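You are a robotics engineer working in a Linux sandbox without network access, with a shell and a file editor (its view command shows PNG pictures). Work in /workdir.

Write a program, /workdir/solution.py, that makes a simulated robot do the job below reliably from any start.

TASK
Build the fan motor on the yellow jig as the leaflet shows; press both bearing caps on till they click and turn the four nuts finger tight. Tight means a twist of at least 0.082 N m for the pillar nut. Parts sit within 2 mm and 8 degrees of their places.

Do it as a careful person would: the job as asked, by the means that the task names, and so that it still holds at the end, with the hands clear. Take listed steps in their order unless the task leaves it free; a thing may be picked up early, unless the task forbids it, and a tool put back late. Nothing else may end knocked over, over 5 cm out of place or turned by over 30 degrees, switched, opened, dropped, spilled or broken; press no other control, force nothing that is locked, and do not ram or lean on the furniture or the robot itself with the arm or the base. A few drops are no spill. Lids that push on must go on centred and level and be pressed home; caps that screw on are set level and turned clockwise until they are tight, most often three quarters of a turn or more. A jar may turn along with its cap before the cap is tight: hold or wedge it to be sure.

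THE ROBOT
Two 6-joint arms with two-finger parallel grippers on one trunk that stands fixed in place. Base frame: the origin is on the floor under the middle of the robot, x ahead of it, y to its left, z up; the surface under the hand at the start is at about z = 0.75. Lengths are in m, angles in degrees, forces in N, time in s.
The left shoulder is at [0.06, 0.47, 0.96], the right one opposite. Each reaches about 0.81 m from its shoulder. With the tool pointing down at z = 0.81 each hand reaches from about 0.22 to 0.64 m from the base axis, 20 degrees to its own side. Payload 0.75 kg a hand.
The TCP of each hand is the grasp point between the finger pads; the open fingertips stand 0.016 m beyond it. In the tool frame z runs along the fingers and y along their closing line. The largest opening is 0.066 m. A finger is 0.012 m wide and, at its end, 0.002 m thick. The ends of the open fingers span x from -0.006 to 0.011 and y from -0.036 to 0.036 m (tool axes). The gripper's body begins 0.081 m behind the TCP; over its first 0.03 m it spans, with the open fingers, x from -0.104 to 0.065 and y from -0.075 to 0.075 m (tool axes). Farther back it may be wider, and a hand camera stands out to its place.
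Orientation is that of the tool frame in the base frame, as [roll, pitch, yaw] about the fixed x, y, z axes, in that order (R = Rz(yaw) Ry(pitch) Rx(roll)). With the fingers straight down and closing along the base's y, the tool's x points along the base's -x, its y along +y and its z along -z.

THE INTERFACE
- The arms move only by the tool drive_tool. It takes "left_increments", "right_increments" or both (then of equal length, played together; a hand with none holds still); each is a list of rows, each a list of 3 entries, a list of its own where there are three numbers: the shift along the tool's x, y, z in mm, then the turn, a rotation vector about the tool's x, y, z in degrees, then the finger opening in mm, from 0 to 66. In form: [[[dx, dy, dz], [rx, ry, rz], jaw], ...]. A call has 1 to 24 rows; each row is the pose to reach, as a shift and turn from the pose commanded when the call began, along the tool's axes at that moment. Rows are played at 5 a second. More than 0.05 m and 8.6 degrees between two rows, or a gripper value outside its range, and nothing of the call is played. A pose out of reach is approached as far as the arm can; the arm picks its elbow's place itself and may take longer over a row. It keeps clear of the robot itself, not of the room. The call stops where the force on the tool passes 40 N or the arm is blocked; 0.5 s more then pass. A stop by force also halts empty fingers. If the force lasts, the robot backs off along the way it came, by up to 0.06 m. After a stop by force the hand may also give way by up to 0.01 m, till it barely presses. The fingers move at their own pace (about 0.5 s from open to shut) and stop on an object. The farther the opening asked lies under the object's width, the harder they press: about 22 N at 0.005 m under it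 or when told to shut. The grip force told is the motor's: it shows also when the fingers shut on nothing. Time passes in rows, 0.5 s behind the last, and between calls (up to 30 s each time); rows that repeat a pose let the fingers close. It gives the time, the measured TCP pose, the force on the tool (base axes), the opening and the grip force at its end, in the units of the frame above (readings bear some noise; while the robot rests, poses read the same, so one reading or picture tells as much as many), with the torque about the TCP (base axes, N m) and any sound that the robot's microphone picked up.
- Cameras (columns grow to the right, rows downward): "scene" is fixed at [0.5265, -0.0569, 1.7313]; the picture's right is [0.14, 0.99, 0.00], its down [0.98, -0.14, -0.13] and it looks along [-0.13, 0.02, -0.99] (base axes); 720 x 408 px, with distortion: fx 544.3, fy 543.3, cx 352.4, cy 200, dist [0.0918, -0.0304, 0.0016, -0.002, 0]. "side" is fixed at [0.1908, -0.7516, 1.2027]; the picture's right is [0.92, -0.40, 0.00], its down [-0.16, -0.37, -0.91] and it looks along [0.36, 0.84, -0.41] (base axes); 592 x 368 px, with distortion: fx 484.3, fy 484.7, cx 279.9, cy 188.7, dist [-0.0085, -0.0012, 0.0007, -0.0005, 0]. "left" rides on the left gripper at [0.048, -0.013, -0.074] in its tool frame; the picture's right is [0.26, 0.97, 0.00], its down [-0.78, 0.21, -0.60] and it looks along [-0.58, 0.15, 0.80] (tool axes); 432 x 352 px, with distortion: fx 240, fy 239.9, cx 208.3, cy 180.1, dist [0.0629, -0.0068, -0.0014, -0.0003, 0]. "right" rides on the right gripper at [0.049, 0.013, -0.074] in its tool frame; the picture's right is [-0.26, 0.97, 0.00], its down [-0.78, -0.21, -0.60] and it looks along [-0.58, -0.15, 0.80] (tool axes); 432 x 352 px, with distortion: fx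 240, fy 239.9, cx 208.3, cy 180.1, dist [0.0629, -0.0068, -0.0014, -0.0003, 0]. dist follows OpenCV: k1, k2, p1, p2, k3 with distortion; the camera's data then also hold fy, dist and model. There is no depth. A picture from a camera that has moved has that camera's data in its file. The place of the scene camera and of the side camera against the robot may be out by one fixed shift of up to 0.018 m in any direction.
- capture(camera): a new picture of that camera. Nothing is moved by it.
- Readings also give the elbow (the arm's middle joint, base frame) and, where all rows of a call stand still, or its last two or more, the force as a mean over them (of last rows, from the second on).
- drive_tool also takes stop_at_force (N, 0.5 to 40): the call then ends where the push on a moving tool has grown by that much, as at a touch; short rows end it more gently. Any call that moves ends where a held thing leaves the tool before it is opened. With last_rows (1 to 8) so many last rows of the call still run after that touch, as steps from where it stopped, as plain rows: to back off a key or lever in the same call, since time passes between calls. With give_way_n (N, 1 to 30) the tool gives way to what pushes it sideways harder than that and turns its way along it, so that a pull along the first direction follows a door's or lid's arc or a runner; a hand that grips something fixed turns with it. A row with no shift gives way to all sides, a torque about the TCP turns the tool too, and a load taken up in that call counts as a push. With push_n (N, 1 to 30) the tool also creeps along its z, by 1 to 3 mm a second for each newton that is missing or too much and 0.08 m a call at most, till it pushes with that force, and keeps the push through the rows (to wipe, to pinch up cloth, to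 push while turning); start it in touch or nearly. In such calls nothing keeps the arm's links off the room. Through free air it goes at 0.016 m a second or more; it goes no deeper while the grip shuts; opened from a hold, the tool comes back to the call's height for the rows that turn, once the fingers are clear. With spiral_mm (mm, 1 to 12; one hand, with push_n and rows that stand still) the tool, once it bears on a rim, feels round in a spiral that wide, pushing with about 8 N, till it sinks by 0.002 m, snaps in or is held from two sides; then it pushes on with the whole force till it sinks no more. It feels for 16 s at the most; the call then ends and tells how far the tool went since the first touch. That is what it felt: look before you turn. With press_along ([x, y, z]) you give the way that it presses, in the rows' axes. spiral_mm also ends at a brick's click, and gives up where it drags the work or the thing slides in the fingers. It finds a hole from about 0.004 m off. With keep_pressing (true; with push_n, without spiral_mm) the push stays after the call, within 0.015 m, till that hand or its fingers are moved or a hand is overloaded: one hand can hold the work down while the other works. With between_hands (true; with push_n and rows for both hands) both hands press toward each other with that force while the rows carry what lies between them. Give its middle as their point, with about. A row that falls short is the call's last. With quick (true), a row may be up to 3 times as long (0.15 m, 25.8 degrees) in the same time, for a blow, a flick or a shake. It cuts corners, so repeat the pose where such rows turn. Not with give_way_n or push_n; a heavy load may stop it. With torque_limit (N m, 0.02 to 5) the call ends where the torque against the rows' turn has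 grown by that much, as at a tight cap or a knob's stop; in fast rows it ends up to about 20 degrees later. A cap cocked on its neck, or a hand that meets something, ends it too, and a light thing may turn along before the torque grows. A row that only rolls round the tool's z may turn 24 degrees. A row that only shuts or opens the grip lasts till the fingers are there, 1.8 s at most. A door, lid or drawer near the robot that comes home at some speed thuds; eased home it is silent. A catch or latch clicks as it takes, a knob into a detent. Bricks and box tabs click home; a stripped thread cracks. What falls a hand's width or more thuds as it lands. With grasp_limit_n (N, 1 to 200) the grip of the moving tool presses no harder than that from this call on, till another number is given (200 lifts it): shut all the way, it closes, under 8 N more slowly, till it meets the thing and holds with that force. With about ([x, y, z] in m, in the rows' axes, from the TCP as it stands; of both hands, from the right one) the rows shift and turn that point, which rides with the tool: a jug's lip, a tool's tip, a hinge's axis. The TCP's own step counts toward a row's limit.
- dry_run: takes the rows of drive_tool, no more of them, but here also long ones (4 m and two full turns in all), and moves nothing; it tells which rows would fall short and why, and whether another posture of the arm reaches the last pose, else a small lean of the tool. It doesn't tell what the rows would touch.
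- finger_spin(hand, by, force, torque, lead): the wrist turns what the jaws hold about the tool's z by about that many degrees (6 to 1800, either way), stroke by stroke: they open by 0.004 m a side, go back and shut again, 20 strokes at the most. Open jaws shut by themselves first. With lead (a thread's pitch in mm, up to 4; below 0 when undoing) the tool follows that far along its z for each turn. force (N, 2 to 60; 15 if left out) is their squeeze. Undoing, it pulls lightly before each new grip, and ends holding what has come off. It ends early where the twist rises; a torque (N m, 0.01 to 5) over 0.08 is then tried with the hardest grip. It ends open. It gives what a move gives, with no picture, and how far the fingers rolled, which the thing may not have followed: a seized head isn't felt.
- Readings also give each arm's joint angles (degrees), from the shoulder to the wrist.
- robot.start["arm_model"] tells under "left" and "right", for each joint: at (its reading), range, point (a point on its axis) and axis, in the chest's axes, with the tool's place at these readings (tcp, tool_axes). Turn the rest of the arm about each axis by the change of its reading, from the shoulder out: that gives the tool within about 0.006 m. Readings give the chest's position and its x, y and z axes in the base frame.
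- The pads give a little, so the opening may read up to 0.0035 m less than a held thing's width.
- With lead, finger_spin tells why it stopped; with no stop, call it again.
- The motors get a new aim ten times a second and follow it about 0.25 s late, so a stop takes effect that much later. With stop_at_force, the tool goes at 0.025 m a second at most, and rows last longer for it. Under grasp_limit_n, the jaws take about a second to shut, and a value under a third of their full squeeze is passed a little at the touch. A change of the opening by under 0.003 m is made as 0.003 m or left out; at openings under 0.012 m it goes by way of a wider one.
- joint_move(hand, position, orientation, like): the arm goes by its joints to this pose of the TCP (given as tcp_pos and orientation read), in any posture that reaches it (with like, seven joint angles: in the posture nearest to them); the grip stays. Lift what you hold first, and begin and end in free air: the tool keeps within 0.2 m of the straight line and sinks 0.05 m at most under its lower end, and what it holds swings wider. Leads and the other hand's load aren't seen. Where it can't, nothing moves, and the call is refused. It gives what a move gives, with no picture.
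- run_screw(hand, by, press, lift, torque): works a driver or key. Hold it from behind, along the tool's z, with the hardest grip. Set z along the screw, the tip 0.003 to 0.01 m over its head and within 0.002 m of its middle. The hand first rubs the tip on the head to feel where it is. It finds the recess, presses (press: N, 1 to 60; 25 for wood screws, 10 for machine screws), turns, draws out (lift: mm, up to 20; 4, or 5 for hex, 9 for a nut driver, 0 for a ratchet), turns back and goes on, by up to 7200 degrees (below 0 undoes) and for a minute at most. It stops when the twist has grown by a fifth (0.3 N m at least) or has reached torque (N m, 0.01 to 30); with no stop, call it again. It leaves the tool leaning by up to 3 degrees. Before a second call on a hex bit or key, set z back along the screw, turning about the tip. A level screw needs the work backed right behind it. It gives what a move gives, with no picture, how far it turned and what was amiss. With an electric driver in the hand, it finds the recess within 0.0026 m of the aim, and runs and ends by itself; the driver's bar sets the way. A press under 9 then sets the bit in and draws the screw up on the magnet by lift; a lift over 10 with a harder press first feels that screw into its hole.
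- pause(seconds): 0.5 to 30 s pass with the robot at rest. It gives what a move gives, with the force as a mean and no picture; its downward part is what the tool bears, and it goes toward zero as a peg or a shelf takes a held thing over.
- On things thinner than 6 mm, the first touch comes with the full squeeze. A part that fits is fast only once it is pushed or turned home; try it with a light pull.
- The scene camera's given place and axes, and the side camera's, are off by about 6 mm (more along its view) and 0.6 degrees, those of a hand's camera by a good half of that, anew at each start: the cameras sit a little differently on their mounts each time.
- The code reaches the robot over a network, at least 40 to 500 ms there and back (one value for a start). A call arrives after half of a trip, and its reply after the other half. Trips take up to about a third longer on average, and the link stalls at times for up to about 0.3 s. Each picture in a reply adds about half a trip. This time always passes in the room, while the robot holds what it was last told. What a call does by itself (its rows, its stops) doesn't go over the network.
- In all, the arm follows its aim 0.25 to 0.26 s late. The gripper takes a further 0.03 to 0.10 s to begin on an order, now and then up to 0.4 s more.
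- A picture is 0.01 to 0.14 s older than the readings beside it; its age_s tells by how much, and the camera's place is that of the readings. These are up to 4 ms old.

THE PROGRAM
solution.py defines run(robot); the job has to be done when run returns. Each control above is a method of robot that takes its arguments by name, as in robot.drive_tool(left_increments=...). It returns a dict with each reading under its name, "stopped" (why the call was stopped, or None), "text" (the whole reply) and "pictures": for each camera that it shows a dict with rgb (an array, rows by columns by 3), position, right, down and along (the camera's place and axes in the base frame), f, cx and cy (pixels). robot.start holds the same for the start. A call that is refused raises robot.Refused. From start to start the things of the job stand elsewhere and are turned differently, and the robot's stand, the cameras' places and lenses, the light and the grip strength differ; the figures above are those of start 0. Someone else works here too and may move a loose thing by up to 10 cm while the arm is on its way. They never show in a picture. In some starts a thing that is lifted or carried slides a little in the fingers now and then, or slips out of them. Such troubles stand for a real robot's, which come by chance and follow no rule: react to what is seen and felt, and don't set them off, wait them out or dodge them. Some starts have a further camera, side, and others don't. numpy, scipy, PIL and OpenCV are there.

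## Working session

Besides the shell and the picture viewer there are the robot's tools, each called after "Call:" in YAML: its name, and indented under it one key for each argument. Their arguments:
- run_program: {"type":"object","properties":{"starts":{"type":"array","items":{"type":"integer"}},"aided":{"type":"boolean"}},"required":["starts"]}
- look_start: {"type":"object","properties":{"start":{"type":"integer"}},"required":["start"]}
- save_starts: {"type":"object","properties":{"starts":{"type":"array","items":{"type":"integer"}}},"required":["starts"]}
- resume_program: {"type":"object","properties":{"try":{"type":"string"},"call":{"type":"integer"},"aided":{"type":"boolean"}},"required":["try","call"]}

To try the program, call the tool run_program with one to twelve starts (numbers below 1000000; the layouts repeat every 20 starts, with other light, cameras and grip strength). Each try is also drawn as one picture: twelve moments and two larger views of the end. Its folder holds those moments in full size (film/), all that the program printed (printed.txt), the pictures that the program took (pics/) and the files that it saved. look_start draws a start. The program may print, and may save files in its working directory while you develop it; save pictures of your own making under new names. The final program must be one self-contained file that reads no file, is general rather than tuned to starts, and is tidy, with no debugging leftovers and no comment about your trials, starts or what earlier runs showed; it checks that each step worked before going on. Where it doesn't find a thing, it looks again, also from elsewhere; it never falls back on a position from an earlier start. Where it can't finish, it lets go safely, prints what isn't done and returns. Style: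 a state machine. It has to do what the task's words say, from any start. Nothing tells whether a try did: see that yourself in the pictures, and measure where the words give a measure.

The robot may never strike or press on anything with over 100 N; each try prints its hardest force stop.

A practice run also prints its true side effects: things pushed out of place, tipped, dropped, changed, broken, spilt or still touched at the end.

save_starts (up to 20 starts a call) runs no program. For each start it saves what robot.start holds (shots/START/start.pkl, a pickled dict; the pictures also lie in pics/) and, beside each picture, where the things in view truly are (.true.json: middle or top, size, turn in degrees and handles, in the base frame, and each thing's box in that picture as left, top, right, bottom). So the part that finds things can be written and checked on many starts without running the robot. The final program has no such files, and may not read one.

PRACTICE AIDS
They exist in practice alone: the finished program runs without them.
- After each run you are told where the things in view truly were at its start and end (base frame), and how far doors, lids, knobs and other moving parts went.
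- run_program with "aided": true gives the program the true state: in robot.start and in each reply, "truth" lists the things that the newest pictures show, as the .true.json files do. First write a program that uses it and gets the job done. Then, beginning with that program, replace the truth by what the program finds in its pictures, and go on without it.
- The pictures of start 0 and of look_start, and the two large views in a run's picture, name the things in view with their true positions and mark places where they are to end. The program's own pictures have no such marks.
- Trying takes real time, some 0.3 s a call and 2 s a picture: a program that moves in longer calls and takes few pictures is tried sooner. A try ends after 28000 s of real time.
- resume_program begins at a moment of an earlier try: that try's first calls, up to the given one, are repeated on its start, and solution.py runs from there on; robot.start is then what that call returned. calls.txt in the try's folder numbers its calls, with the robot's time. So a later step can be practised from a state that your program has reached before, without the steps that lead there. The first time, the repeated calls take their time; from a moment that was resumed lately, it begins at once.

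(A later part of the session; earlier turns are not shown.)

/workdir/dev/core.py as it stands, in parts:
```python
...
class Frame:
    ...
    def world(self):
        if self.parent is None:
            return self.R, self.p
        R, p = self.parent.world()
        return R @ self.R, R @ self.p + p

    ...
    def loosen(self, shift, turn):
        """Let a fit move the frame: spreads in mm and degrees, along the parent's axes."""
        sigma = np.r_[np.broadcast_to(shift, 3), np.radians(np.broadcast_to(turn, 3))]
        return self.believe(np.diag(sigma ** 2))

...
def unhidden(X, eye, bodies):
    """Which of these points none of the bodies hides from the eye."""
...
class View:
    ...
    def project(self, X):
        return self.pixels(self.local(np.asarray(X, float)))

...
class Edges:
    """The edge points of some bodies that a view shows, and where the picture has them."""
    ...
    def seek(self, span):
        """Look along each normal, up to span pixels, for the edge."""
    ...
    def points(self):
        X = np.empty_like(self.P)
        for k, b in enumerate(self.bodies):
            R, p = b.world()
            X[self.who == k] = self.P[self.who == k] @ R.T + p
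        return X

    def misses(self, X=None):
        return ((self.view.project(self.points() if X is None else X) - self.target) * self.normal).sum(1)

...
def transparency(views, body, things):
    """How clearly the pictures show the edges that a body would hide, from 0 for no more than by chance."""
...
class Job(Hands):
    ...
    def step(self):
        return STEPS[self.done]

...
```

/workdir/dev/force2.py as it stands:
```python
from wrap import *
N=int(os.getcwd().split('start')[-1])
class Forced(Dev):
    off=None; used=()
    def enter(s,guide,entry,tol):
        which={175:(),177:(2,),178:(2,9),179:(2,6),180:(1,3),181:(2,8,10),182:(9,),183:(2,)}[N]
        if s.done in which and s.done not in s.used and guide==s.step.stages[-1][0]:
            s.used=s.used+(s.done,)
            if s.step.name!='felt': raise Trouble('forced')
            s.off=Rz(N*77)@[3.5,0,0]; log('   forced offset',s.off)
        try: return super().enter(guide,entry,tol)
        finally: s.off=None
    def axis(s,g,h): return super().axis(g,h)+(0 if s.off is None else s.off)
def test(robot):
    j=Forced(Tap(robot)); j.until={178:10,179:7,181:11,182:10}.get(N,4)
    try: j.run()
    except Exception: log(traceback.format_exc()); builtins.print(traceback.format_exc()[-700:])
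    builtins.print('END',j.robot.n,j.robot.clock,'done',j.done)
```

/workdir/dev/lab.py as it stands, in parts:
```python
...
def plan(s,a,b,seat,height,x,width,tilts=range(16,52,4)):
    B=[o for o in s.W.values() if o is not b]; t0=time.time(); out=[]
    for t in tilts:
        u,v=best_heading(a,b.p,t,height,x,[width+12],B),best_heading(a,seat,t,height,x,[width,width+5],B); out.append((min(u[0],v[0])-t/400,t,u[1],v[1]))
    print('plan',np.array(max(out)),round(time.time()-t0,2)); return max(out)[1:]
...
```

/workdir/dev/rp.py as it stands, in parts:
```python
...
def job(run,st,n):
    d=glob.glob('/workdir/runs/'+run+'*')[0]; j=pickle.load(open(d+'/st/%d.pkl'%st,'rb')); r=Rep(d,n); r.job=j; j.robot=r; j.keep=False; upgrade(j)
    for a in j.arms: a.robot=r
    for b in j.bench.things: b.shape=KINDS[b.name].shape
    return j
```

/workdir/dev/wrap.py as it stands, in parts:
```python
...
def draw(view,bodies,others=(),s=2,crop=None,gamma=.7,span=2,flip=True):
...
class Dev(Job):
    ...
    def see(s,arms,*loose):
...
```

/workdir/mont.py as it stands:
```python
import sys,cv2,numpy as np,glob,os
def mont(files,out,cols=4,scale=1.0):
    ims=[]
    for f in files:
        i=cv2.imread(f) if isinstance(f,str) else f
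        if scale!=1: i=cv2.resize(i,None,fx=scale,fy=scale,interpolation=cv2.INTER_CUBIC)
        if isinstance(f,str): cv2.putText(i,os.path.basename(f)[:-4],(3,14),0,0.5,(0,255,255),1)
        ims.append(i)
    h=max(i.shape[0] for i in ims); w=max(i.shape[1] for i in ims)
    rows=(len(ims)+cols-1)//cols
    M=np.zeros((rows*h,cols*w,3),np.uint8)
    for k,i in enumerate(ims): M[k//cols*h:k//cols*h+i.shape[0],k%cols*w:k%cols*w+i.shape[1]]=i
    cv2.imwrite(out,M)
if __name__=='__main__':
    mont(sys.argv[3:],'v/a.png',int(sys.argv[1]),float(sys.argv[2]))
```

Call:
run_program:
  starts: [175,177,178,179,180,181,182,183]

```text
start 175: the program ran to its end; ended at 292 s after 181 calls; force stops 0; side effects: none; picture: runs/062_start175/film.png
truly, at the start (base frame, m): rear end bell middle [0.475, 0.075, 0.768], turned -90.0 degrees; front end bell middle [0.475, -0.195, 0.769], turned -90.0 degrees; stator middle [0.585, 0.075, 0.778], turned -90.0 degrees; armature middle [0.595, 0.165, 0.825], turned -90.0 degrees; nylon spacer middle [0.595, 0.215, 0.764], turned -90.0 degrees; shaft bush middle [0.455, 0.155, 0.763], turned -90.0 degrees; felt ring middle [0.455, 0.208, 0.762], turned -90.0 degrees; shaft bush middle [0.455, -0.275, 0.763], turned -90.0 degrees; felt ring middle [0.455, -0.328, 0.762], turned -90.0 degrees; fibre washer middle [0.57, -0.175, 0.769], turned -90.0 degrees; fibre washer middle [0.57, -0.223, 0.769], turned -90.0 degrees; fibre washer middle [0.57, -0.271, 0.769], turned -90.0 degrees; fibre washer middle [0.57, -0.319, 0.769], turned -90.0 degrees; bearing cap middle [0.515, 0.175, 0.764], turned -90.0 degrees; bearing cap middle [0.515, -0.295, 0.764], turned -90.0 degrees; pillar nut middle [0.62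, -0.175, 0.769], turned -90.0 degrees
truly, at the end (base frame, m): rear end bell middle [0.52, -0.059, 0.792], turned -90.0 degrees; front end bell middle [0.475, -0.195, 0.769], turned -90.0 degrees; stator middle [0.585, 0.075, 0.778], turned -90.0 degrees; armature middle [0.595, 0.165, 0.825], turned -90.0 degrees; nylon spacer middle [0.595, 0.215, 0.764], turned -90.0 degrees; shaft bush middle [0.52, -0.06, 0.791], turned -135.0 degrees; felt ring middle [0.52, -0.06, 0.792], turned -61.0 degrees; shaft bush middle [0.455, -0.275, 0.763], turned -90.0 degrees; felt ring middle [0.455, -0.328, 0.762], turned -90.0 degrees; fibre washer middle [0.57, -0.175, 0.769], turned -90.0 degrees; fibre washer middle [0.57, -0.223, 0.769], turned -90.0 degrees; fibre washer middle [0.57, -0.271, 0.769], turned -90.0 degrees; fibre washer middle [0.57, -0.319, 0.769], turned -90.0 degrees; bearing cap middle [0.52, -0.059, 0.793], turned -68.0 degrees; bearing cap middle [0.515, -0.295, 0.764], turned -90.0 degrees; pillar nut middle [0.62, -0.175, 0.769], turned -90.0 degrees
END 181 290.9 done 4

start 177: the program ran to its end; ended at 238 s after 166 calls; force stops 0; side effects: none; picture: runs/062_start177/film.png
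truly, at the start (base frame, m): rear end bell middle [0.475, 0.075, 0.768], turned -90.0 degrees; front end bell middle [0.475, -0.195, 0.769], turned -90.0 degrees; stator middle [0.585, 0.075, 0.778], turned -90.0 degrees; armature middle [0.595, 0.165, 0.825], turned -90.0 degrees; nylon spacer middle [0.595, 0.215, 0.764], turned -90.0 degrees; shaft bush middle [0.455, 0.155, 0.763], turned -90.0 degrees; felt ring middle [0.455, 0.208, 0.762], turned -90.0 degrees; shaft bush middle [0.455, -0.275, 0.763], turned -90.0 degrees; felt ring middle [0.455, -0.328, 0.762], turned -90.0 degrees; fibre washer middle [0.57, -0.175, 0.769], turned -90.0 degrees; fibre washer middle [0.57, -0.223, 0.769], turned -90.0 degrees; fibre washer middle [0.57, -0.271, 0.769], turned -90.0 degrees; fibre washer middle [0.57, -0.319, 0.769], turned -90.0 degrees; bearing cap middle [0.515, 0.175, 0.764], turned -90.0 degrees; bearing cap middle [0.515, -0.295, 0.764], turned -90.0 degrees; pillar nut middle [0.62, -0.175, 0.769], turned -90.0 degrees
truly, at the end (base frame, m): rear end bell middle [0.52, -0.061, 0.792], turned -90.0 degrees; front end bell middle [0.475, -0.195, 0.769], turned -90.0 degrees; stator middle [0.585, 0.075, 0.778], turned -90.0 degrees; armature middle [0.595, 0.165, 0.825], turned -90.0 degrees; nylon spacer middle [0.595, 0.215, 0.764], turned -90.0 degrees; shaft bush middle [0.52, -0.061, 0.791], turned -63.0 degrees; felt ring middle [0.52, -0.061, 0.792], turned -66.0 degrees; shaft bush middle [0.455, -0.275, 0.763], turned -90.0 degrees; felt ring middle [0.455, -0.328, 0.762], turned -90.0 degrees; fibre washer middle [0.57, -0.175, 0.769], turned -90.0 degrees; fibre washer middle [0.57, -0.223, 0.769], turned -90.0 degrees; fibre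 washer middle [0.57, -0.271, 0.769], turned -90.0 degrees; fibre washer middle [0.57, -0.319, 0.769], turned -90.0 degrees; bearing cap middle [0.52, -0.061, 0.793], turned -70.0 degrees; bearing cap middle [0.515, -0.295, 0.764], turned -90.0 degrees; pillar nut middle [0.62, -0.175, 0.769], turned -90.0 degrees
END 166 237.8 done 4

start 178: the program ran to its end; ended at 726 s after 408 calls; force stops 0; side effects: none; picture: runs/062_start178/film.png
truly, at the start (base frame, m): rear end bell middle [0.475, 0.075, 0.768], turned -90.0 degrees; front end bell middle [0.475, -0.195, 0.769], turned -90.0 degrees; stator middle [0.585, 0.075, 0.778], turned -90.0 degrees; armature middle [0.595, 0.165, 0.825], turned -90.0 degrees; nylon spacer middle [0.595, 0.215, 0.764], turned -90.0 degrees; shaft bush middle [0.455, 0.155, 0.763], turned -90.0 degrees; felt ring middle [0.455, 0.208, 0.762], turned -90.0 degrees; shaft bush middle [0.455, -0.275, 0.763], turned -90.0 degrees; felt ring middle [0.455, -0.328, 0.762], turned -90.0 degrees; fibre washer middle [0.57, -0.175, 0.769], turned -90.0 degrees; fibre washer middle [0.57, -0.223, 0.769], turned -90.0 degrees; fibre washer middle [0.57, -0.271, 0.769], turned -90.0 degrees; fibre washer middle [0.57, -0.319, 0.769], turned -90.0 degrees; bearing cap middle [0.515, 0.175, 0.764], turned -90.0 degrees; bearing cap middle [0.515, -0.295, 0.764], turned -90.0 degrees; pillar nut middle [0.62, -0.175, 0.769], turned -90.0 degrees
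truly, at the end (base frame, m): rear end bell middle [0.52, -0.061, 0.792], turned -90.0 degrees; front end bell middle [0.52, -0.061, 0.833], turned -90.0 degrees; stator middle [0.521, -0.06, 0.812], turned -90.0 degrees; armature middle [0.521, -0.061, 0.833], turned -145.0 degrees; nylon spacer middle [0.52, -0.061, 0.83], turned -79.0 degrees; shaft bush middle [0.521, -0.06, 0.791], turned -134.0 degrees; felt ring middle [0.52, -0.06, 0.792], turned -61.0 degrees; shaft bush middle [0.52, -0.061, 0.847], turned -119.0 degrees; felt ring middle [0.52, -0.061, 0.848], turned -122.0 degrees; fibre washer middle [0.57, -0.175, 0.769], turned -90.0 degrees; fibre washer middle [0.57, -0.223, 0.769], turned -90.0 degrees; fibre washer middle [0.57, -0.271, 0.769], turned -90.0 degrees; fibre washer middle [0.57, -0.319, 0.769], turned -90.0 degrees; bearing cap middle [0.52, -0.061, 0.793], turned -72.0 degrees; bearing cap middle [0.515, -0.295, 0.764], turned -90.0 degrees; pillar nut middle [0.62, -0.175, 0.769], turned -90.0 degrees
END 408 724.4 done 10

start 179: the program ran to its end; ended at 828 s after 407 calls; force stops 0; side effects: none; picture: runs/062_start179/film.png
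truly, at the start (base frame, m): rear end bell middle [0.475, 0.075, 0.768], turned -90.0 degrees; front end bell middle [0.475, -0.195, 0.769], turned -90.0 degrees; stator middle [0.585, 0.075, 0.778], turned -90.0 degrees; armature middle [0.595, 0.165, 0.825], turned -90.0 degrees; nylon spacer middle [0.595, 0.215, 0.764], turned -90.0 degrees; shaft bush middle [0.455, 0.155, 0.763], turned -90.0 degrees; felt ring middle [0.455, 0.208, 0.762], turned -90.0 degrees; shaft bush middle [0.455, -0.275, 0.763], turned -90.0 degrees; felt ring middle [0.455, -0.328, 0.762], turned -90.0 degrees; fibre washer middle [0.57, -0.175, 0.769], turned -90.0 degrees; fibre washer middle [0.57, -0.223, 0.769], turned -90.0 degrees; fibre washer middle [0.57, -0.271, 0.769], turned -90.0 degrees; fibre washer middle [0.57, -0.319, 0.769], turned -90.0 degrees; bearing cap middle [0.515, 0.175, 0.764], turned -90.0 degrees; bearing cap middle [0.515, -0.295, 0.764], turned -90.0 degrees; pillar nut middle [0.62, -0.175, 0.769], turned -90.0 degrees
truly, at the end (base frame, m): rear end bell middle [0.52, -0.062, 0.792], turned -89.0 degrees; front end bell middle [0.475, -0.195, 0.769], turned -90.0 degrees; stator middle [0.585, 0.075, 0.778], turned -90.0 degrees; armature middle [0.595, 0.165, 0.825], turned -90.0 degrees; nylon spacer middle [0.595, 0.215, 0.764], turned -90.0 degrees; shaft bush middle [0.52, -0.062, 0.791], turned -78.0 degrees; felt ring middle [0.519, -0.062, 0.792], turned -61.0 degrees; shaft bush middle [0.456, -0.275, 0.763], turned -90.0 degrees; felt ring middle [0.401, -0.054, 0.754], turned -58.0 degrees; fibre washer middle [0.57, -0.175, 0.769], turned -90.0 degrees; fibre washer middle [0.57, -0.223, 0.769], turned -90.0 degrees; fibre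 washer middle [0.571, -0.271, 0.769], turned -90.0 degrees; fibre washer middle [0.571, -0.319, 0.769], turned -90.0 degrees; bearing cap middle [0.515, 0.175, 0.764], turned -90.0 degrees; bearing cap middle [0.516, -0.295, 0.764], turned -90.0 degrees; pillar nut middle [0.62, -0.175, 0.769], turned -90.0 degrees
check, step 3: the felt is not seated
pick, step 3: the fingers do not get down to the felt
pick, step 3: the felt is not where it was
pick, step 3: the felt is not where it was
hand_over, step 3: the right arm stopped short: stopped in row 17 (right hand): the held thing left the tool; the commanded pose is now the measured one
pick, step 3: the felt is not where it was
pick, step 3: the fingers do not get down to the felt
pick, step 3: the fingers do not get down to the felt
not done: felt, cap, stator, armature, spacer, front bell, bush, felt, cap, washer, washer, washer, washer, nut, nut, nut, nut
END 407 827.8 done 2

start 180: the program ran to its end; ended at 375 s after 250 calls; force stops 0; side effects: none; picture: runs/062_start180/film.png
truly, at the start (base frame, m): rear end bell middle [0.475, 0.075, 0.768], turned -90.0 degrees; front end bell middle [0.475, -0.195, 0.769], turned -90.0 degrees; stator middle [0.585, 0.075, 0.778], turned -90.0 degrees; armature middle [0.595, 0.165, 0.825], turned -90.0 degrees; nylon spacer middle [0.595, 0.215, 0.764], turned -90.0 degrees; shaft bush middle [0.455, 0.155, 0.763], turned -90.0 degrees; felt ring middle [0.455, 0.208, 0.762], turned -90.0 degrees; shaft bush middle [0.455, -0.275, 0.763], turned -90.0 degrees; felt ring middle [0.455, -0.328, 0.762], turned -90.0 degrees; fibre washer middle [0.57, -0.175, 0.769], turned -90.0 degrees; fibre washer middle [0.57, -0.223, 0.769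], turned -90.0 degrees; fibre washer middle [0.57, -0.271, 0.769], turned -90.0 degrees; fibre washer middle [0.57, -0.319, 0.769], turned -90.0 degrees; bearing cap middle [0.515, 0.175, 0.764], turned -90.0 degrees; bearing cap middle [0.515, -0.295, 0.764], turned -90.0 degrees; pillar nut middle [0.62, -0.175, 0.769], turned -90.0 degrees
truly, at the end (base frame, m): rear end bell middle [0.519, -0.059, 0.792], turned -90.0 degrees; front end bell middle [0.475, -0.195, 0.769], turned -90.0 degrees; stator middle [0.585, 0.075, 0.778], turned -90.0 degrees; armature middle [0.595, 0.165, 0.825], turned -90.0 degrees; nylon spacer middle [0.595, 0.215, 0.764], turned -90.0 degrees; shaft bush middle [0.519, -0.06, 0.791], turned -74.0 degrees; felt ring middle [0.519, -0.06, 0.792], turned -141.0 degrees; shaft bush middle [0.455, -0.275, 0.763], turned -90.0 degrees; felt ring middle [0.455, -0.328, 0.762], turned -90.0 degrees; fibre washer middle [0.57, -0.175, 0.769], turned -90.0 degrees; fibre washer middle [0.57, -0.223, 0.769], turned -90.0 degrees; fibre washer middle [0.57, -0.271, 0.769], turned -90.0 degrees; fibre washer middle [0.57, -0.319, 0.769], turned -90.0 degrees; bearing cap middle [0.519, -0.059, 0.793], turned -63.0 degrees; bearing cap middle [0.515, -0.295, 0.764], turned -90.0 degrees; pillar nut middle [0.62, -0.175, 0.769], turned -90.0 degrees
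a bush has been moved
pick, step 2: the bush is not where it was
fit, step 2: forced
fit, step 4: forced
END 250 374.2 done 4

start 181: the program ran to its end; ended at 877 s after 610 calls; force stops 0; side effects: none; picture: runs/062_start181/film.png
truly, at the start (base frame, m): rear end bell middle [0.475, 0.075, 0.768], turned -90.0 degrees; front end bell middle [0.475, -0.195, 0.769], turned -90.0 degrees; stator middle [0.585, 0.075, 0.778], turned -90.0 degrees; armature middle [0.595, 0.165, 0.825], turned -90.0 degrees; nylon spacer middle [0.595, 0.215, 0.764], turned -90.0 degrees; shaft bush middle [0.455, 0.155, 0.763], turned -90.0 degrees; felt ring middle [0.455, 0.208, 0.762], turned -90.0 degrees; shaft bush middle [0.455, -0.275, 0.763], turned -90.0 degrees; felt ring middle [0.455, -0.328, 0.762], turned -90.0 degrees; fibre washer middle [0.57, -0.175, 0.769], turned -90.0 degrees; fibre washer middle [0.57, -0.223, 0.769], turned -90.0 degrees; fibre washer middle [0.57, -0.271, 0.769], turned -90.0 degrees; fibre washer middle [0.57, -0.319, 0.769], turned -90.0 degrees; bearing cap middle [0.515, 0.175, 0.764], turned -90.0 degrees; bearing cap middle [0.515, -0.295, 0.764], turned -90.0 degrees; pillar nut middle [0.62, -0.175, 0.769], turned -90.0 degrees
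truly, at the end (base frame, m): rear end bell middle [0.518, -0.062, 0.792], turned -87.0 degrees; front end bell middle [0.517, -0.063, 0.833], turned -177.0 degrees; stator middle [0.518, -0.062, 0.812], turned -88.0 degrees; armature middle [0.518, -0.063, 0.833], turned -126.0 degrees; nylon spacer middle [0.518, -0.063, 0.83], turned -72.0 degrees; shaft bush middle [0.517, -0.063, 0.791], turned -132.0 degrees; felt ring middle [0.517, -0.062, 0.792], turned -63.0 degrees; shaft bush middle [0.517, -0.063, 0.847], turned -127.0 degrees; felt ring middle [0.517, -0.063, 0.848], turned -125.0 degrees; fibre washer middle [0.57, -0.175, 0.769], turned -90.0 degrees; fibre washer middle [0.57, -0.223, 0.769], turned -90.0 degrees; fibre washer middle [0.57, -0.271, 0.769], turned -90.0 degrees; fibre washer middle [0.57, -0.319, 0.769], turned -90.0 degrees; bearing cap middle [0.518, -0.062, 0.793], turned -136.0 degrees; bearing cap middle [0.517, -0.063, 0.849], turned -111.0 degrees; pillar nut middle [0.62, -0.175, 0.769], turned -90.0 degrees
fit, step 9: forced
fit, step 11: forced
END 610 876.1 done 11

start 182: the program ran to its end; ended at 680 s after 422 calls; force stops 0; side effects: none; picture: runs/062_start182/film.png
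truly, at the start (base frame, m): rear end bell middle [0.475, 0.075, 0.768], turned -90.0 degrees; front end bell middle [0.475, -0.195, 0.769], turned -90.0 degrees; stator middle [0.585, 0.075, 0.778], turned -90.0 degrees; armature middle [0.595, 0.165, 0.825], turned -90.0 degrees; nylon spacer middle [0.595, 0.215, 0.764], turned -90.0 degrees; shaft bush middle [0.455, 0.155, 0.763], turned -90.0 degrees; felt ring middle [0.455, 0.208, 0.762], turned -90.0 degrees; shaft bush middle [0.455, -0.275, 0.763], turned -90.0 degrees; felt ring middle [0.455, -0.328, 0.762], turned -90.0 degrees; fibre washer middle [0.57, -0.175, 0.769], turned -90.0 degrees; fibre washer middle [0.57, -0.223, 0.769], turned -90.0 degrees; fibre washer middle [0.57, -0.271, 0.769], turned -90.0 degrees; fibre washer middle [0.57, -0.319, 0.769], turned -90.0 degrees; bearing cap middle [0.515, 0.175, 0.764], turned -90.0 degrees; bearing cap middle [0.515, -0.295, 0.764], turned -90.0 degrees; pillar nut middle [0.62, -0.175, 0.769], turned -90.0 degrees
truly, at the end (base frame, m): rear end bell middle [0.52, -0.06, 0.792], turned -90.0 degrees; front end bell middle [0.475, -0.195, 0.769], turned -90.0 degrees; stator middle [0.521, -0.06, 0.812], turned -90.0 degrees; armature middle [0.521, -0.061, 0.833], turned -138.0 degrees; nylon spacer middle [0.595, 0.215, 0.764], turned -90.0 degrees; shaft bush middle [0.521, -0.06, 0.791], turned -70.0 degrees; felt ring middle [0.52, -0.061, 0.792], turned -60.0 degrees; shaft bush middle [0.455, -0.275, 0.763], turned -90.0 degrees; felt ring middle [0.455, -0.328, 0.762], turned -90.0 degrees; fibre washer middle [0.57, -0.175, 0.769], turned -90.0 degrees; fibre washer middle [0.57, -0.223, 0.769], turned -90.0 degrees; fibre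 washer middle [0.57, -0.271, 0.769], turned -90.0 degrees; fibre washer middle [0.57, -0.319, 0.769], turned -90.0 degrees; bearing cap middle [0.52, -0.06, 0.793], turned -63.0 degrees; bearing cap middle [0.515, -0.295, 0.764], turned -90.0 degrees; pillar nut middle [0.62, -0.175, 0.769], turned -90.0 degrees
a cap has been moved
check, step 6: the armature is not seated
check, step 6: the armature is not seen in its place
find, step 6: no armature is to be seen
find, step 6: no armature is to be seen
not done: armature, spacer, front bell, bush, felt, cap, washer, washer, washer, washer, nut, nut, nut, nut
END 422 680.3 done 5

start 183: the program ran to its end; ended at 274 s after 186 calls; force stops 0; side effects: none; picture: runs/062_start183/film.png
truly, at the start (base frame, m): rear end bell middle [0.475, 0.075, 0.768], turned -90.0 degrees; front end bell middle [0.475, -0.195, 0.769], turned -90.0 degrees; stator middle [0.585, 0.075, 0.778], turned -90.0 degrees; armature middle [0.595, 0.165, 0.825], turned -90.0 degrees; nylon spacer middle [0.595, 0.215, 0.764], turned -90.0 degrees; shaft bush middle [0.455, 0.155, 0.763], turned -90.0 degrees; felt ring middle [0.455, 0.208, 0.762], turned -90.0 degrees; shaft bush middle [0.455, -0.275, 0.763], turned -90.0 degrees; felt ring middle [0.455, -0.328, 0.762], turned -90.0 degrees; fibre washer middle [0.57, -0.175, 0.769], turned -90.0 degrees; fibre washer middle [0.57, -0.223, 0.769], turned -90.0 degrees; fibre washer middle [0.57, -0.271, 0.769], turned -90.0 degrees; fibre washer middle [0.57, -0.319, 0.769], turned -90.0 degrees; bearing cap middle [0.515, 0.175, 0.764], turned -90.0 degrees; bearing cap middle [0.515, -0.295, 0.764], turned -90.0 degrees; pillar nut middle [0.62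, -0.175, 0.769], turned -90.0 degrees
truly, at the end (base frame, m): rear end bell middle [0.52, -0.06, 0.792], turned -90.0 degrees; front end bell middle [0.475, -0.195, 0.769], turned -90.0 degrees; stator middle [0.585, 0.075, 0.778], turned -90.0 degrees; armature middle [0.595, 0.165, 0.825], turned -90.0 degrees; nylon spacer middle [0.595, 0.215, 0.764], turned -90.0 degrees; shaft bush middle [0.519, -0.06, 0.791], turned -137.0 degrees; felt ring middle [0.52, -0.06, 0.792], turned -59.0 degrees; shaft bush middle [0.455, -0.275, 0.763], turned -90.0 degrees; felt ring middle [0.455, -0.328, 0.762], turned -90.0 degrees; fibre washer middle [0.57, -0.175, 0.769], turned -90.0 degrees; fibre washer middle [0.57, -0.223, 0.769], turned -90.0 degrees; fibre washer middle [0.57, -0.271, 0.769], turned -90.0 degrees; fibre washer middle [0.57, -0.319, 0.769], turned -90.0 degrees; bearing cap middle [0.52, -0.06, 0.793], turned -58.0 degrees; bearing cap middle [0.515, -0.295, 0.764], turned -90.0 degrees; pillar nut middle [0.62, -0.175, 0.769], turned -90.0 degrees
END 186 273.4 done 4
```

```bash
cd /workdir && awk '/FIT 2 felt/{f=1} f{print; n++} n>42{exit}' runs/062_start179/log.txt | cut -c1-260; echo ======; awk '/FIT 5 arm/{f=1} f{print; n++} n>40{exit}' runs/062_start182/log.txt | cut -c1-260
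```

```text
107 t=170 FIT 2 felt
    111 see l 0.63/2670 sur [-0.4 -0.7  0.2] 0.2 r 0.67/2045 sur [ 0.3 -0.  -0.1] 0.1 | felt 0.54 0.06 384 moved [ 0.4 -0.3 -0.3] [ 1.  2. -1.] at [ -0.4   0.7 110.9] [ 1.  2. 27.] | bush 0.51 0.20 164 moved [-0.4  0.1 -0.1] [-0. -0. -0.] at [-0.   0.2 28. ] [
   forced offset [-0.79  3.41  0.  ]
    114 settle l 3 [ 0.25 -0.18  0.6 ]
    116 see l 0.60/2132 sur [ 1.5  0.3 -0.6] 0.5 r 0.65/1684 sur [-0.  -0.1 -0.1] 0.0 | felt 0.59 0.08 317 moved [ 0.6 -0.2 -0.3] [-0. -0.  0.] at [ 0.3  4.  41.9] [ 0.  2. 26.] | bush 0.53 0.22 93 moved [0.2 0.5 0. ] [-0.  0. -0.] at [ 0.2  0.7 28. ] [-0. -0.
    118 settle l 2 [-0.05  0.02  0.4 ]
    120 see l 0.60/2055 sur [ 0.2 -0.1  0.3] 0.0 r 0.64/1691 sur [ 0.1 -0.   0.1] 0.0 | felt 0.55 0.06 319 moved [ 0.2 -0.1 -0.1] [-0.  1.  0.] at [-1.2  4.5 41.2] [ 1.  2. 27.] | bush 0.47 0.21 67 moved [ 0.1  0.1 -0. ] [-0.  0. -0.] at [ 0.3  0.8 28. ] [-0. 
    122 settle l 2 [-0.2  -0.26  0.3 ]
    124 see l 0.61/2053 sur [-0.1  0.2 -0. ] 0.0 r 0.61/1693 sur [ 0. -0. -0.] 0.0 | felt 0.58 0.06 321 moved [ 0.2 -0.1  0.2] [-0.  2.  0.] at [-1.2  4.3 41.3] [ 3.  3. 27.] | bush 0.47 0.27 57 moved [0.1 0.2 0. ] [-0.  0. -0.] at [ 0.4  1.  28. ] [-0. -0.  2
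    125 sink 10.3 [ 0.4  -1.73 -5.65] F [ 1.1 -1.3  3.4]
    126 wiggled 35.7 -> 33.6 [ 4.6 -5.3 -2.6]
    127 release at 29.5 low 29 [-7.6  8.7  3.4]
130 t=204 CHECK 2 felt
    132 see l 0.64/3014 sur [-1.7  0.1  0.6] 0.6 r 0.63/2023 sur [-0.1  0.4  0.2] 0.1 | felt 0.89 0.70 341 moved [-2.  -1.7  0.6] [ 1. -1.  0.] at [-1.5 -0.7 31. ] [ 1. -1.  2.]
>>> check, step 3: the felt is not seated
132 t=204 RECOVER 2 felt
132 t=204 PICK 2 felt
    134 see l 0.54/3089 sur [ 0.1 -0.5  0.1] 0.1 | felt 0.69 0.30 225 moved [-0.  -0.2 -0. ] [-0.  0. -0.] at [-1.6 -0.8 31. ] [ 1. -1.  2.]
    143 settle l 9 [-2.93 -7.88 14.7 ]
>>> pick, step 3: the fingers do not get down to the felt
143 t=217 RECOVER 2 felt
146 t=223 CHOOSE 2 felt
146 t=223 FIND 2 felt
    151 see l 0.64/1713 sur [ 0.4  0.7 -0. ] 0.1 r 0.69/2238 sur [-0.3  0.6  1. ] 0.1
    153 see r 0.52/2222 sur [0.1 0.8 0.4] 0.3
    157 see l 0.76/933 sur [-0.1  0.2 -0.3] 0.1 r 0.72/1900 sur [ 0.  -0.2 -0.6] 0.1
    160 see r 0.67/2060 sur [-0.   0.6 -0.7] 0.4
    map [522.45 -55.4  756.19] 1.7 [539.42 -52.03 756.19] [112.28 304.37] missing [] [('felt', 466, -325), ('armature', 591, 172), ('front bell', 481, -192), ('cap', 524, -290), ('cap', 510, 180), ('stator', 583, 82), ('spacer', 589, 223), ('washer', 580, -313
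160 t=258 CHOOSE 2 felt
    plan 0.20 left [480.43  -8.43 779.99] 37 -65 -43 None
160 t=258 PICK 2 felt
    162 see l 0.46/1904 sur [ 0.3  0.4 -0.3] 0.2 | felt 0.17 0.00 322 moved [ 0.7 -0.7  0. ] [0. 0. 0.] at [-41.3  46.3  23.8] [-0.  0.  0.]
>>> pick, step 3: the felt is not where it was
162 t=265 RECOVER 2 felt
165 t=271 CHOOSE 2 felt
165 t=271 FIND 2 felt
    170 see l 0.65/1744 sur [ 0.4  0.3 -0.2] 0.2 r 0.69/2256 sur [-0.1 -0.3  0.9] 0.1
    173 see r 0.68/2415 sur [ 0.1  0.2 -1.4] 0.1
    178 see l 0.78/933 sur [-0.4  0.3 -0.4] 0.2 r 0.70/1900 sur [-0.1  0.3  0.3] 0.1
    180 see r 0.67/2068 sur [-0.3 -0.1  0.2] 0.1
    185 see l 0.66/1278 sur [0.5 0.1 0.4] 0.3 r 0.63/1946 sur [-0.2  0.7  0.6] 0.1
    187 see r 0.54/2291 sur [0.5 0.1 0.1] 0.2
    191 see l 0.79/1139 sur [-0.6  0.1  0.4] 0.1 r 0.67/1861 sur [-0.3  0.1 -0.3] 0.1
======
257 t=389 FIT 5 armature
    261 see l 0.67/936 sur [ 0.5 -0.3  0.3] 0.3 r 0.67/1982 sur [ 0.3 -0.5  0.4] 0.2 | armature 0.66 0.85 716 moved [ 0.6  0.1 -0.6] [0. 1. 0.] at [  2.4  -0.7 112.9] [  1.   1. -53.]
    270 settle l 9 [-1.55 -0.61 -0.34]
    272 see l 0.66/1302 sur [-0.2 -0.  -0.1] 0.0 r 0.71/1930 sur [-0.   0.2  0.1] 0.1 | armature 0.68 0.84 688 moved [-0.2  0.1 -0.2] [-0.  0.  0.] at [-0.6 -0.6 75.7] [  0.   0. -53.]
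    274 settle l 2 [ 0.35 -0.07 -0.17]
    276 see l 0.69/1317 sur [0.  0.  0.1] 0.0 r 0.71/1927 sur [0. 0. 0.] 0.0 | armature 0.72 0.83 687 moved [ 0.1  0.  -0. ] [-0.  0. -0.] at [ 1.  -0.  74.8] [  0.  -0. -53.]
    277 sink 9.8 [ 1.09  1.3  -9.05] F [ 0.5 -0.9 -0.2]
    278 release at 42.3 low 40 [-0.2  1.2  2.8]
282 t=420 CHECK 5 armature
    284 see l 0.68/1066 sur [-0.1 -0.4  0.1] 0.1 r 0.70/1872 sur [ 0.1 -0.1 -0.3] 0.0 | armature 0.65 0.00 380 moved [ 0.4 -0.4 -0.6] [ 0. -0. -0.] at [ 1.1 -0.7 42. ] [ 0. -0.  2.]
    286 see l 0.66/1081 sur [ 0.1 -0.1  0.1] 0.0 r 0.70/1890 sur [ 0.1 -0.  -0. ] 0.0 | armature 0.64 0.07 415 moved [-0.3 -0.8  2.8] [-0.  0.  0.] at [ 0.5 -1.  45.4] [-0.  0.  2.]
>>> check, step 6: the armature is not seated
286 t=420 RECOVER 5 armature
286 t=420 PICK 5 armature
    288 see l 0.66/1442 sur [-0.1  0.2 -0.6] 0.0 | armature 0.54 0.17 281 moved [ 0.1 -0.5  0. ] [ 0. -0. -0.] at [ 0.5 -1.5 45.5] [-0.  0.  2.]
    291 settle l 3 [-0.99  0.45 -0.84]
    294 see l 0.58/1066 sur [ 0.1 -0.1  0.1] 0.1 | armature 0.41 0.88 412 moved [0.8 0.  0.2] [-0. -0.  0.] at [ 0.9 -2.7 99.3] [-0. -0.  2.]
    295 see l 0.68/1067 sur [-0. -0.  0.] 0.0 | armature 0.62 0.87 393 moved [2.8 0.5 2.3] [-1. -1.  1.] at [ 1.5 -2.7 96.7] [-1. -1.  2.]
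295 t=432 FIT 5 armature
    298 see l 0.66/944 sur [-0.1  0.4 -0.1] 0.1 r 0.70/2026 sur [ 0.1 -0.2  0.1] 0.0 | armature 0.65 0.84 718 moved [ 0.6 -0.  -0.9] [ 0.  2. -0.] at [ -0.1  -1.1 115.2] [1. 1. 2.]
    305 settle l 7 [ 0.16  0.12 -0.29]
    307 see l 0.71/1294 sur [0.2 0.  0. ] 0.1 r 0.69/1949 sur [ 0.  -0.1 -0. ] 0.0 | armature 0.74 0.82 677 moved [-0.3 -0.   0.1] [ 0. -0.  0.] at [ 1.2 -0.5 76. ] [-0. -0.  2.]
    309 settle l 2 [-0.45 -0.11 -0.21]
    311 see l 0.67/1318 sur [-0.1 -0.   0.1] 0.1 r 0.70/1942 sur [0. 0. 0.] 0.0 | armature 0.67 0.81 678 moved [ 0.3 -0.1 -0.1] [ 0.  0. -0.] at [ 0.2 -0.1 75.2] [0. 0. 2.]
    315 settle l 4 [-0.02 -0.22 -0.06]
    317 see l 0.69/1308 sur [ 0.1  0.1 -0. ] 0.1 r 0.69/1942 sur [-0. -0. -0.] 0.0 | armature 0.67 0.84 676 moved [-0.1  0.   0.2] [ 0. -0.  0.] at [ 0.7 -0.4 75.6] [0. 0. 2.]
    318 sink 10.6 [  1.     1.6  -10.28] F [ 0.2 -0.2  0.1]
    319 release at 42.0 low 40 [-3.4  3.7  1.8]
323 t=459 CHECK 5 armature
    325 see l 0.69/1046 sur [-0.1 -0.3  0.1] 0.1 r 0.72/1877 sur [-0.   0.1 -0. ] 0.0 | armature 0.68 0.00 373 moved [-0.3 -0.9  1.2] [-0.  0.  0.] at [ 0.4 -1.1 43.8] [-0.  0.  2.]
    327 see l 0.70/1051 sur [-0.  -0.1 -0. ] 0.0 r 0.70/1883 sur [-0. -0. -0.] 0.0 | armature 0.68 0.00 384 moved [-0.2 -1.   1.6] [-0.  0.  0.] at [ 0.5 -1.2 44.2] [-0.  0.  2.]
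>>> check, step 6: the armature is not seen in its place
327 t=459 RECOVER 5 armature
328 t=462 CHOOSE 5 armature
328 t=462 FIND 5 armature
    332 see l 0.64/560 sur [-0.2  0.7 -0.3] 0.3 r 0.76/1991 sur [-0.4  0.6 -0.3] 0.1
    334 see r 0.70/863 sur [-0.6 -0.1  0. ] 0.1
    338 see l 0.75/395 sur [-0.2  0.4 -0.3] 0.2 r 0.82/1737 sur [ 0.6 -0.  -0.5] 0.1
    340 see l 0.59/907 sur [ 0.2 -0.1 -0. ] 0.2
    344 see l 0.68/959 sur [-0.1  0.  -0.1] 0.0 r 0.74/1613 sur [0.  0.2 0. ] 0.0
    348 see l 0.72/640 sur [0.1 0.8 1. ] 0.2 r 0.78/1727 sur [ 0.3 -0.   0.2] 0.0
```

```bash
cd /workdir && sed -n 1,95p src/f_map.py
```

```text
# ---- Finding the things on the bench ----

TABLE_HEIGHT, TRAY_HEIGHT = 750., 8.
FAINT_SIGN, CLEAR_SIGN = .22, .42
CELL = 2.
GRID = np.stack(np.meshgrid(np.arange(220, 760, CELL), np.arange(-520, 520, CELL), indexing='ij'), -1)


def tints(view):
    """Each pixel's colour against the mat's, which is the commonest blue of the first picture of a camera."""
    if not hasattr(view, 'tint'):
        c = np.log(view.img + 8) @ np.float32([[1 / 3, 1, -.5], [1 / 3, 0, 1], [1 / 3, -1, -.5]])
        owner = getattr(view, 'arm', view)
        if not hasattr(owner, 'mat_colour'):
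            owner.mat_colour = np.median(c[c[..., 1] < np.percentile(c[..., 1], 2) + .15], axis=0)
        view.tint = c - owner.mat_colour
    return view.tint


def likeness(view, colour):
    """How near each pixel is to a colour, from 0 to 1."""
    if colour not in view.likenesses:
        d = (tints(view) - np.float32(colour)) / np.float32([.45, .14 + .16 * colour[1], .04 + .03 * colour[1]])
        view.likenesses[colour] = np.exp(-.5 * (d * d).sum(2))
    return view.likenesses[colour]


def from_above(view, image, z):
    """A picture as it would lie on the grid at this height; 0 where the camera doesn't see."""
    C = view.local(np.dstack([GRID, np.full(GRID.shape[:2], z)]))
    return view.sample(image, view.pixels(C)) * (C[..., 2] > 30)


def ring_mean(plan, r0, r1):
    n = int(r1 / CELL) + 1
    r = np.hypot(*np.mgrid[-n:n + 1, -n:n + 1]) * CELL
    kernel = np.clip(np.minimum(r - r0, r1 - r) / CELL + .8, 0, 1)
    return cv2.filter2D(plan, -1, kernel / kernel.sum())


def peaks(score, radius, least, most):
    """The places of the highest maxima of a score on the grid."""
    size = 2 * int(radius / CELL) + 1
    cells = np.argwhere((score == cv2.dilate(score, np.ones((size, size)))) & (score > least))
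    return [GRID[i, j] for i, j in sorted(cells, key=lambda c: -score[c[0], c[1]])[:most]]


def guess_jig(view):
    """Roughly where a view shows a yellow block with blue around it."""
    z, jig = TABLE_HEIGHT + TRAY_HEIGHT, KINDS['jig']
    yellow = ring_mean(from_above(view, likeness(view, jig.colour), z + JIG_TOP / 3), 0, 50)
    blue = ring_mean(from_above(view, likeness(view, (0, 0, 0)), z), 70, 100)
    return [np.r_[xy, z] for xy in peaks(yellow * np.minimum(blue * 4, 1), 60, .2, 1)]


def patch_points(body):
    r0, r1, z = KINDS[body.name].patch
    R, p = body.world()
    r, a = np.meshgrid(np.sqrt(np.linspace(r0 ** 2, r1 ** 2, 4)), np.arange(16) * np.pi / 8)
    return np.c_[(r * np.cos(a)).ravel(), (r * np.sin(a)).ravel(), np.full(r.size, z)] @ R.T + p


def resemblance(views, body, things):
    """How well the pictures bear a body out: the shares of its edges and its colour, and the edge pixels in view."""
    others = [b for b in things if b is not body]
    edges, colour, X = np.zeros(2), [], patch_points(body)
    for view in views:
        share, length = Edges(view, [body], others).seek(1.5).agreement()
        edges += share * length, length
        uv = view.project(X)
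        uv = uv[view.inside(uv) & view.clear(X, others)]
        if len(uv):
            colour += list(view.sample(likeness(view, KINDS[body.name].colour), uv))
    return edges[0] / max(edges[1], 1), np.mean(colour) if colour else 0., edges[1]


def transparency(views, body, things):
    """How clearly the pictures show the edges that a body would hide, from 0 for no more than by chance."""
    others, seen = [b for b in things if b is not body], np.zeros(2)
    for view in views:
        e = Edges(view, others).seek(1.5)
        behind = ~unhidden(e.points(), view.frame.world()[1], [body])
        seen += e.weight[behind & (np.abs(e.misses()) < .9)].sum(), e.share[behind].sum()
    return max(seen[0] - .25 * seen[1], 0) / max(seen[1], 33)


def credit(views, body, things):
    """From 0 to 1: how sure it is that the pictures show this body."""
    edges, colour, length = resemblance(views, body, things)
    return edges * min(colour / .4, 1) ** .7 * min(length / 50, 1)


def stand_loose(body, shift):
    """Let a fit slide and turn a part on its floor."""
    return body.loosen((shift, shift, .01), (.01, .01, 3 * shift if KINDS[body.name].period else .01))
```

```bash
cd /workdir && cat dev/chk2.py; cat dev/absent2.py; cat > /tmp/a182.py <<'EOF'
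import sys; sys.path[:0]=['/workdir/dev','/workdir']
from rp import *
from mont import mont
j=job('062_start182',282,282); part=j.plan.part; b=j.bench
seat=j.seat(j.step.rest); part.R,part.p,part.parent=b.jig.R.copy(),seat.copy(),None
part.loosen(*1.2*np.array([[1,1,1.7],[2,2,.01]])); V=j.see(j.arms,part)
print([transparency([v],part,b.things) for v in V],transparency(V,part,b.things))
ims=[]
for v in V:
    others=[x for x in b.things if x is not part]
    e=Edges(v,others).seek(1.5); behind=~unhidden(e.points(),v.frame.world()[1],[part]); hit=behind&(np.abs(e.misses())<.9)
    print(e.share[behind].sum(),e.weight[hit].sum(),{others[k].name:(round(e.share[behind&(e.who==k)].sum(),1),round(e.weight[hit&(e.who==k)].sum(),1)) for k in set(e.who[behind])})
    im=draw(v,[],s=4,flip=False)
    for uv,h,w in zip(e.uv[behind],hit[behind],e.weight[behind]): cv2.circle(im,tuple(np.round((uv+.5)*4-.5).astype(int)),2,(0,255,0) if h and w>.1 else (255,0,255),-1)
    x,y=(v.project([seat+40*UP])[0]*4).astype(int); ims.append(im[max(y-400,0):y+400,max(x-400,0):x+400][::-1,::-1].copy())
mont(ims,'/workdir/v/a.png',2)
EOF
python3 /tmp/a182.py | cut -c1-250; rm -rf see
```

```text
import sys,glob,re,numpy as np
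np.set_printoptions(precision=2,suppress=True,linewidth=200)
D={}
for run in sys.argv[1:]:
  for f in sorted(glob.glob('runs/%s*/log.txt'%run)):
    L=open(f).read().split('\n')
    for i,l in enumerate(L):
        m=re.match(r'(\d+) t=\d+ CHECK (\d+)',l)
        if not m or int(m.group(2))>14: continue
        k=i+1; last=None
        while k<len(L) and not re.match(r'\d+ t=',L[k]):
            g=re.search(r'\| [a-z ]+ ([\d.]+) ([\d.]+) (\d+) moved',L[k])
            if g: last=[float(x) for x in g.groups()]
            k+=1
        if last and k<len(L) and 'RECOVER' not in L[k]: D.setdefault(int(m.group(2)),[]).append(last+[int(f.split('start')[1].split('/')[0])])
for s in sorted(D):
    a=np.array(D[s]); o=lambda c:' '.join('%.2f(%d)'%(a[i,c],a[i,3]) if c<2 else '%d(%d)'%(a[i,c],a[i,3]) for i in a[:,c].argsort()[:3])+' med %.2f'%np.median(a[:,c])
    print(s,len(a),'| e',o(0),'| c',o(1),'| n',o(2))
import sys; sys.path.insert(0,'/workdir/dev')
from rp import *
import collections
W.log=lambda *a:None
D=collections.defaultdict(list); P=collections.defaultdict(list)
def one(j,part,n,spread):
    st=j.step; b=j.bench; j.robot.n=n
    seat, square = j.seat(st.rest), KINDS[st.name].period == 90
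    part.R, part.p, part.parent = b.jig.R.copy(), seat.copy(), None
    part.loosen(*spread * np.array([[1, 1, 3.3], [2, 2, 1.7]] if square else [[1, 1, 1.7], [2, 2, .01]]))
    views = j.see(j.arms, part); off=part.p-seat
    e,c,k=resemblance(views,part,b.things); t=transparency(views,part,b.things)
    return e+min(c,.15)-t,e,c,t,off[2]
for run in sys.argv[1:]:
    d=glob.glob('/workdir/runs/'+run+'*')[0]
    if 'REFUSED' in open(d+'/trace.txt').read(): continue
    for l in open(d+'/log.txt'):
        m=re.match(r'(\d+) t=\d+ CHECK (\d+)',l)
        if not m or int(m.group(2))>14: continue
        try:
            n=int(m.group(1)); j=job(run,n,n); j.__class__=Job; part=j.plan.part
            P[j.done,j.step.name].append(one(j,part,n,1.2)); part.move_to(j.bench.jig)
            j.done+=1; st=j.step; b=j.bench
            if st.name=='nut' or not b.loose(st.name): continue
            x=b.loose(st.name)[0]
            D[j.done,st.name].append(one(j,x,n,1.2)+one(j,x,n,2.5))
        except (KeyError,AssertionError): pass
for k in sorted(P):
    print(k,'in ',*['%.2f'%v[0] for v in sorted(P[k])[:4]],'| out',*['%.2f(c%.2f z%.0f)/%.2f(z%.0f)'%(v[0],v[2],v[4],v[5],v[9]) for v in sorted(D[k])[::-1][:4]])Traceback (most recent call last):
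  File "/tmp/a182.py", line 4, in <module>
    j=job('062_start182',282,282); part=j.plan.part; b=j.bench
  File "/workdir/dev/rp.py", line 20, in job
    d=glob.glob('/workdir/runs/'+run+'*')[0]; j=pickle.load(open(d+'/st/%d.pkl'%st,'rb')); r=Rep(d,n); r.job=j; j.robot=r; j.keep=False; upgrade(j)
                                                ~~~~~~~~~~~^^^^^^^^^^^^^^^^^^^^^^^^^^^^^^
  File "/workdir/dev/force2.py", line 2, in <module>
    N=int(os.getcwd().split('start')[-1])
ValueError: invalid literal for int() with base 10: '/workdir'
```

View /workdir/v/a.png

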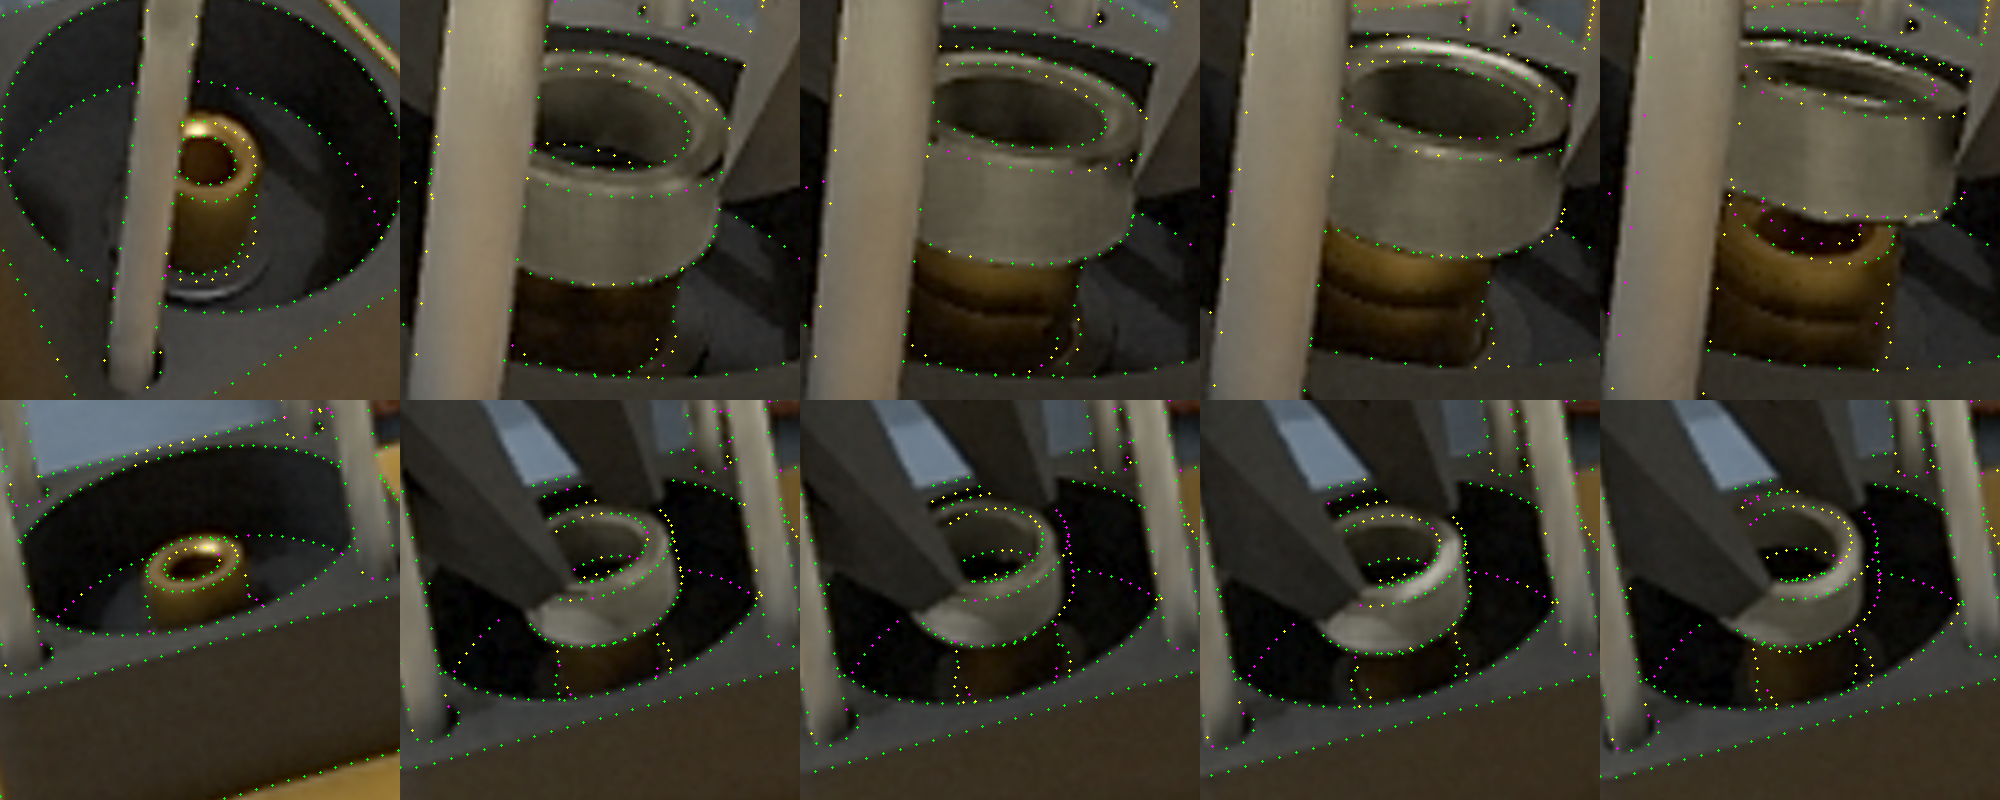

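```bash
cd /workdir && sed -i "s/^N=int(os.getcwd().split('start')\[-1\])/N=int(os.getcwd().split('start')[-1]) if 'start' in os.getcwd() else 0/" dev/force2.py && python3 /tmp/a182.py | cut -c1-250; rm -rf see
```

```text
    284 see l 0.68/1066 sur [-0.1 -0.4  0.1] 0.1 r 0.70/1871 sur [ 0.1  0.  -0.2] 0.0 | armature 0.65 0.00 379 moved [ 0.3 -0.4 -0.4] [ 0. -0. -0.] at [ 1.1 -0.7 42.2] [ 0. -0.  2.]
[np.float64(0.19316526771137799), np.float64(0.0)] 0.19316526771137799
24.647406298333006 12.536305409058725 {'jig': (np.float64(12.7), np.float64(7.2)), 'nut': (np.float64(7.9), np.float64(5.0)), 'stator': (np.float64(4.1), np.float64(0.4))}
0.0 0.0 {}
```

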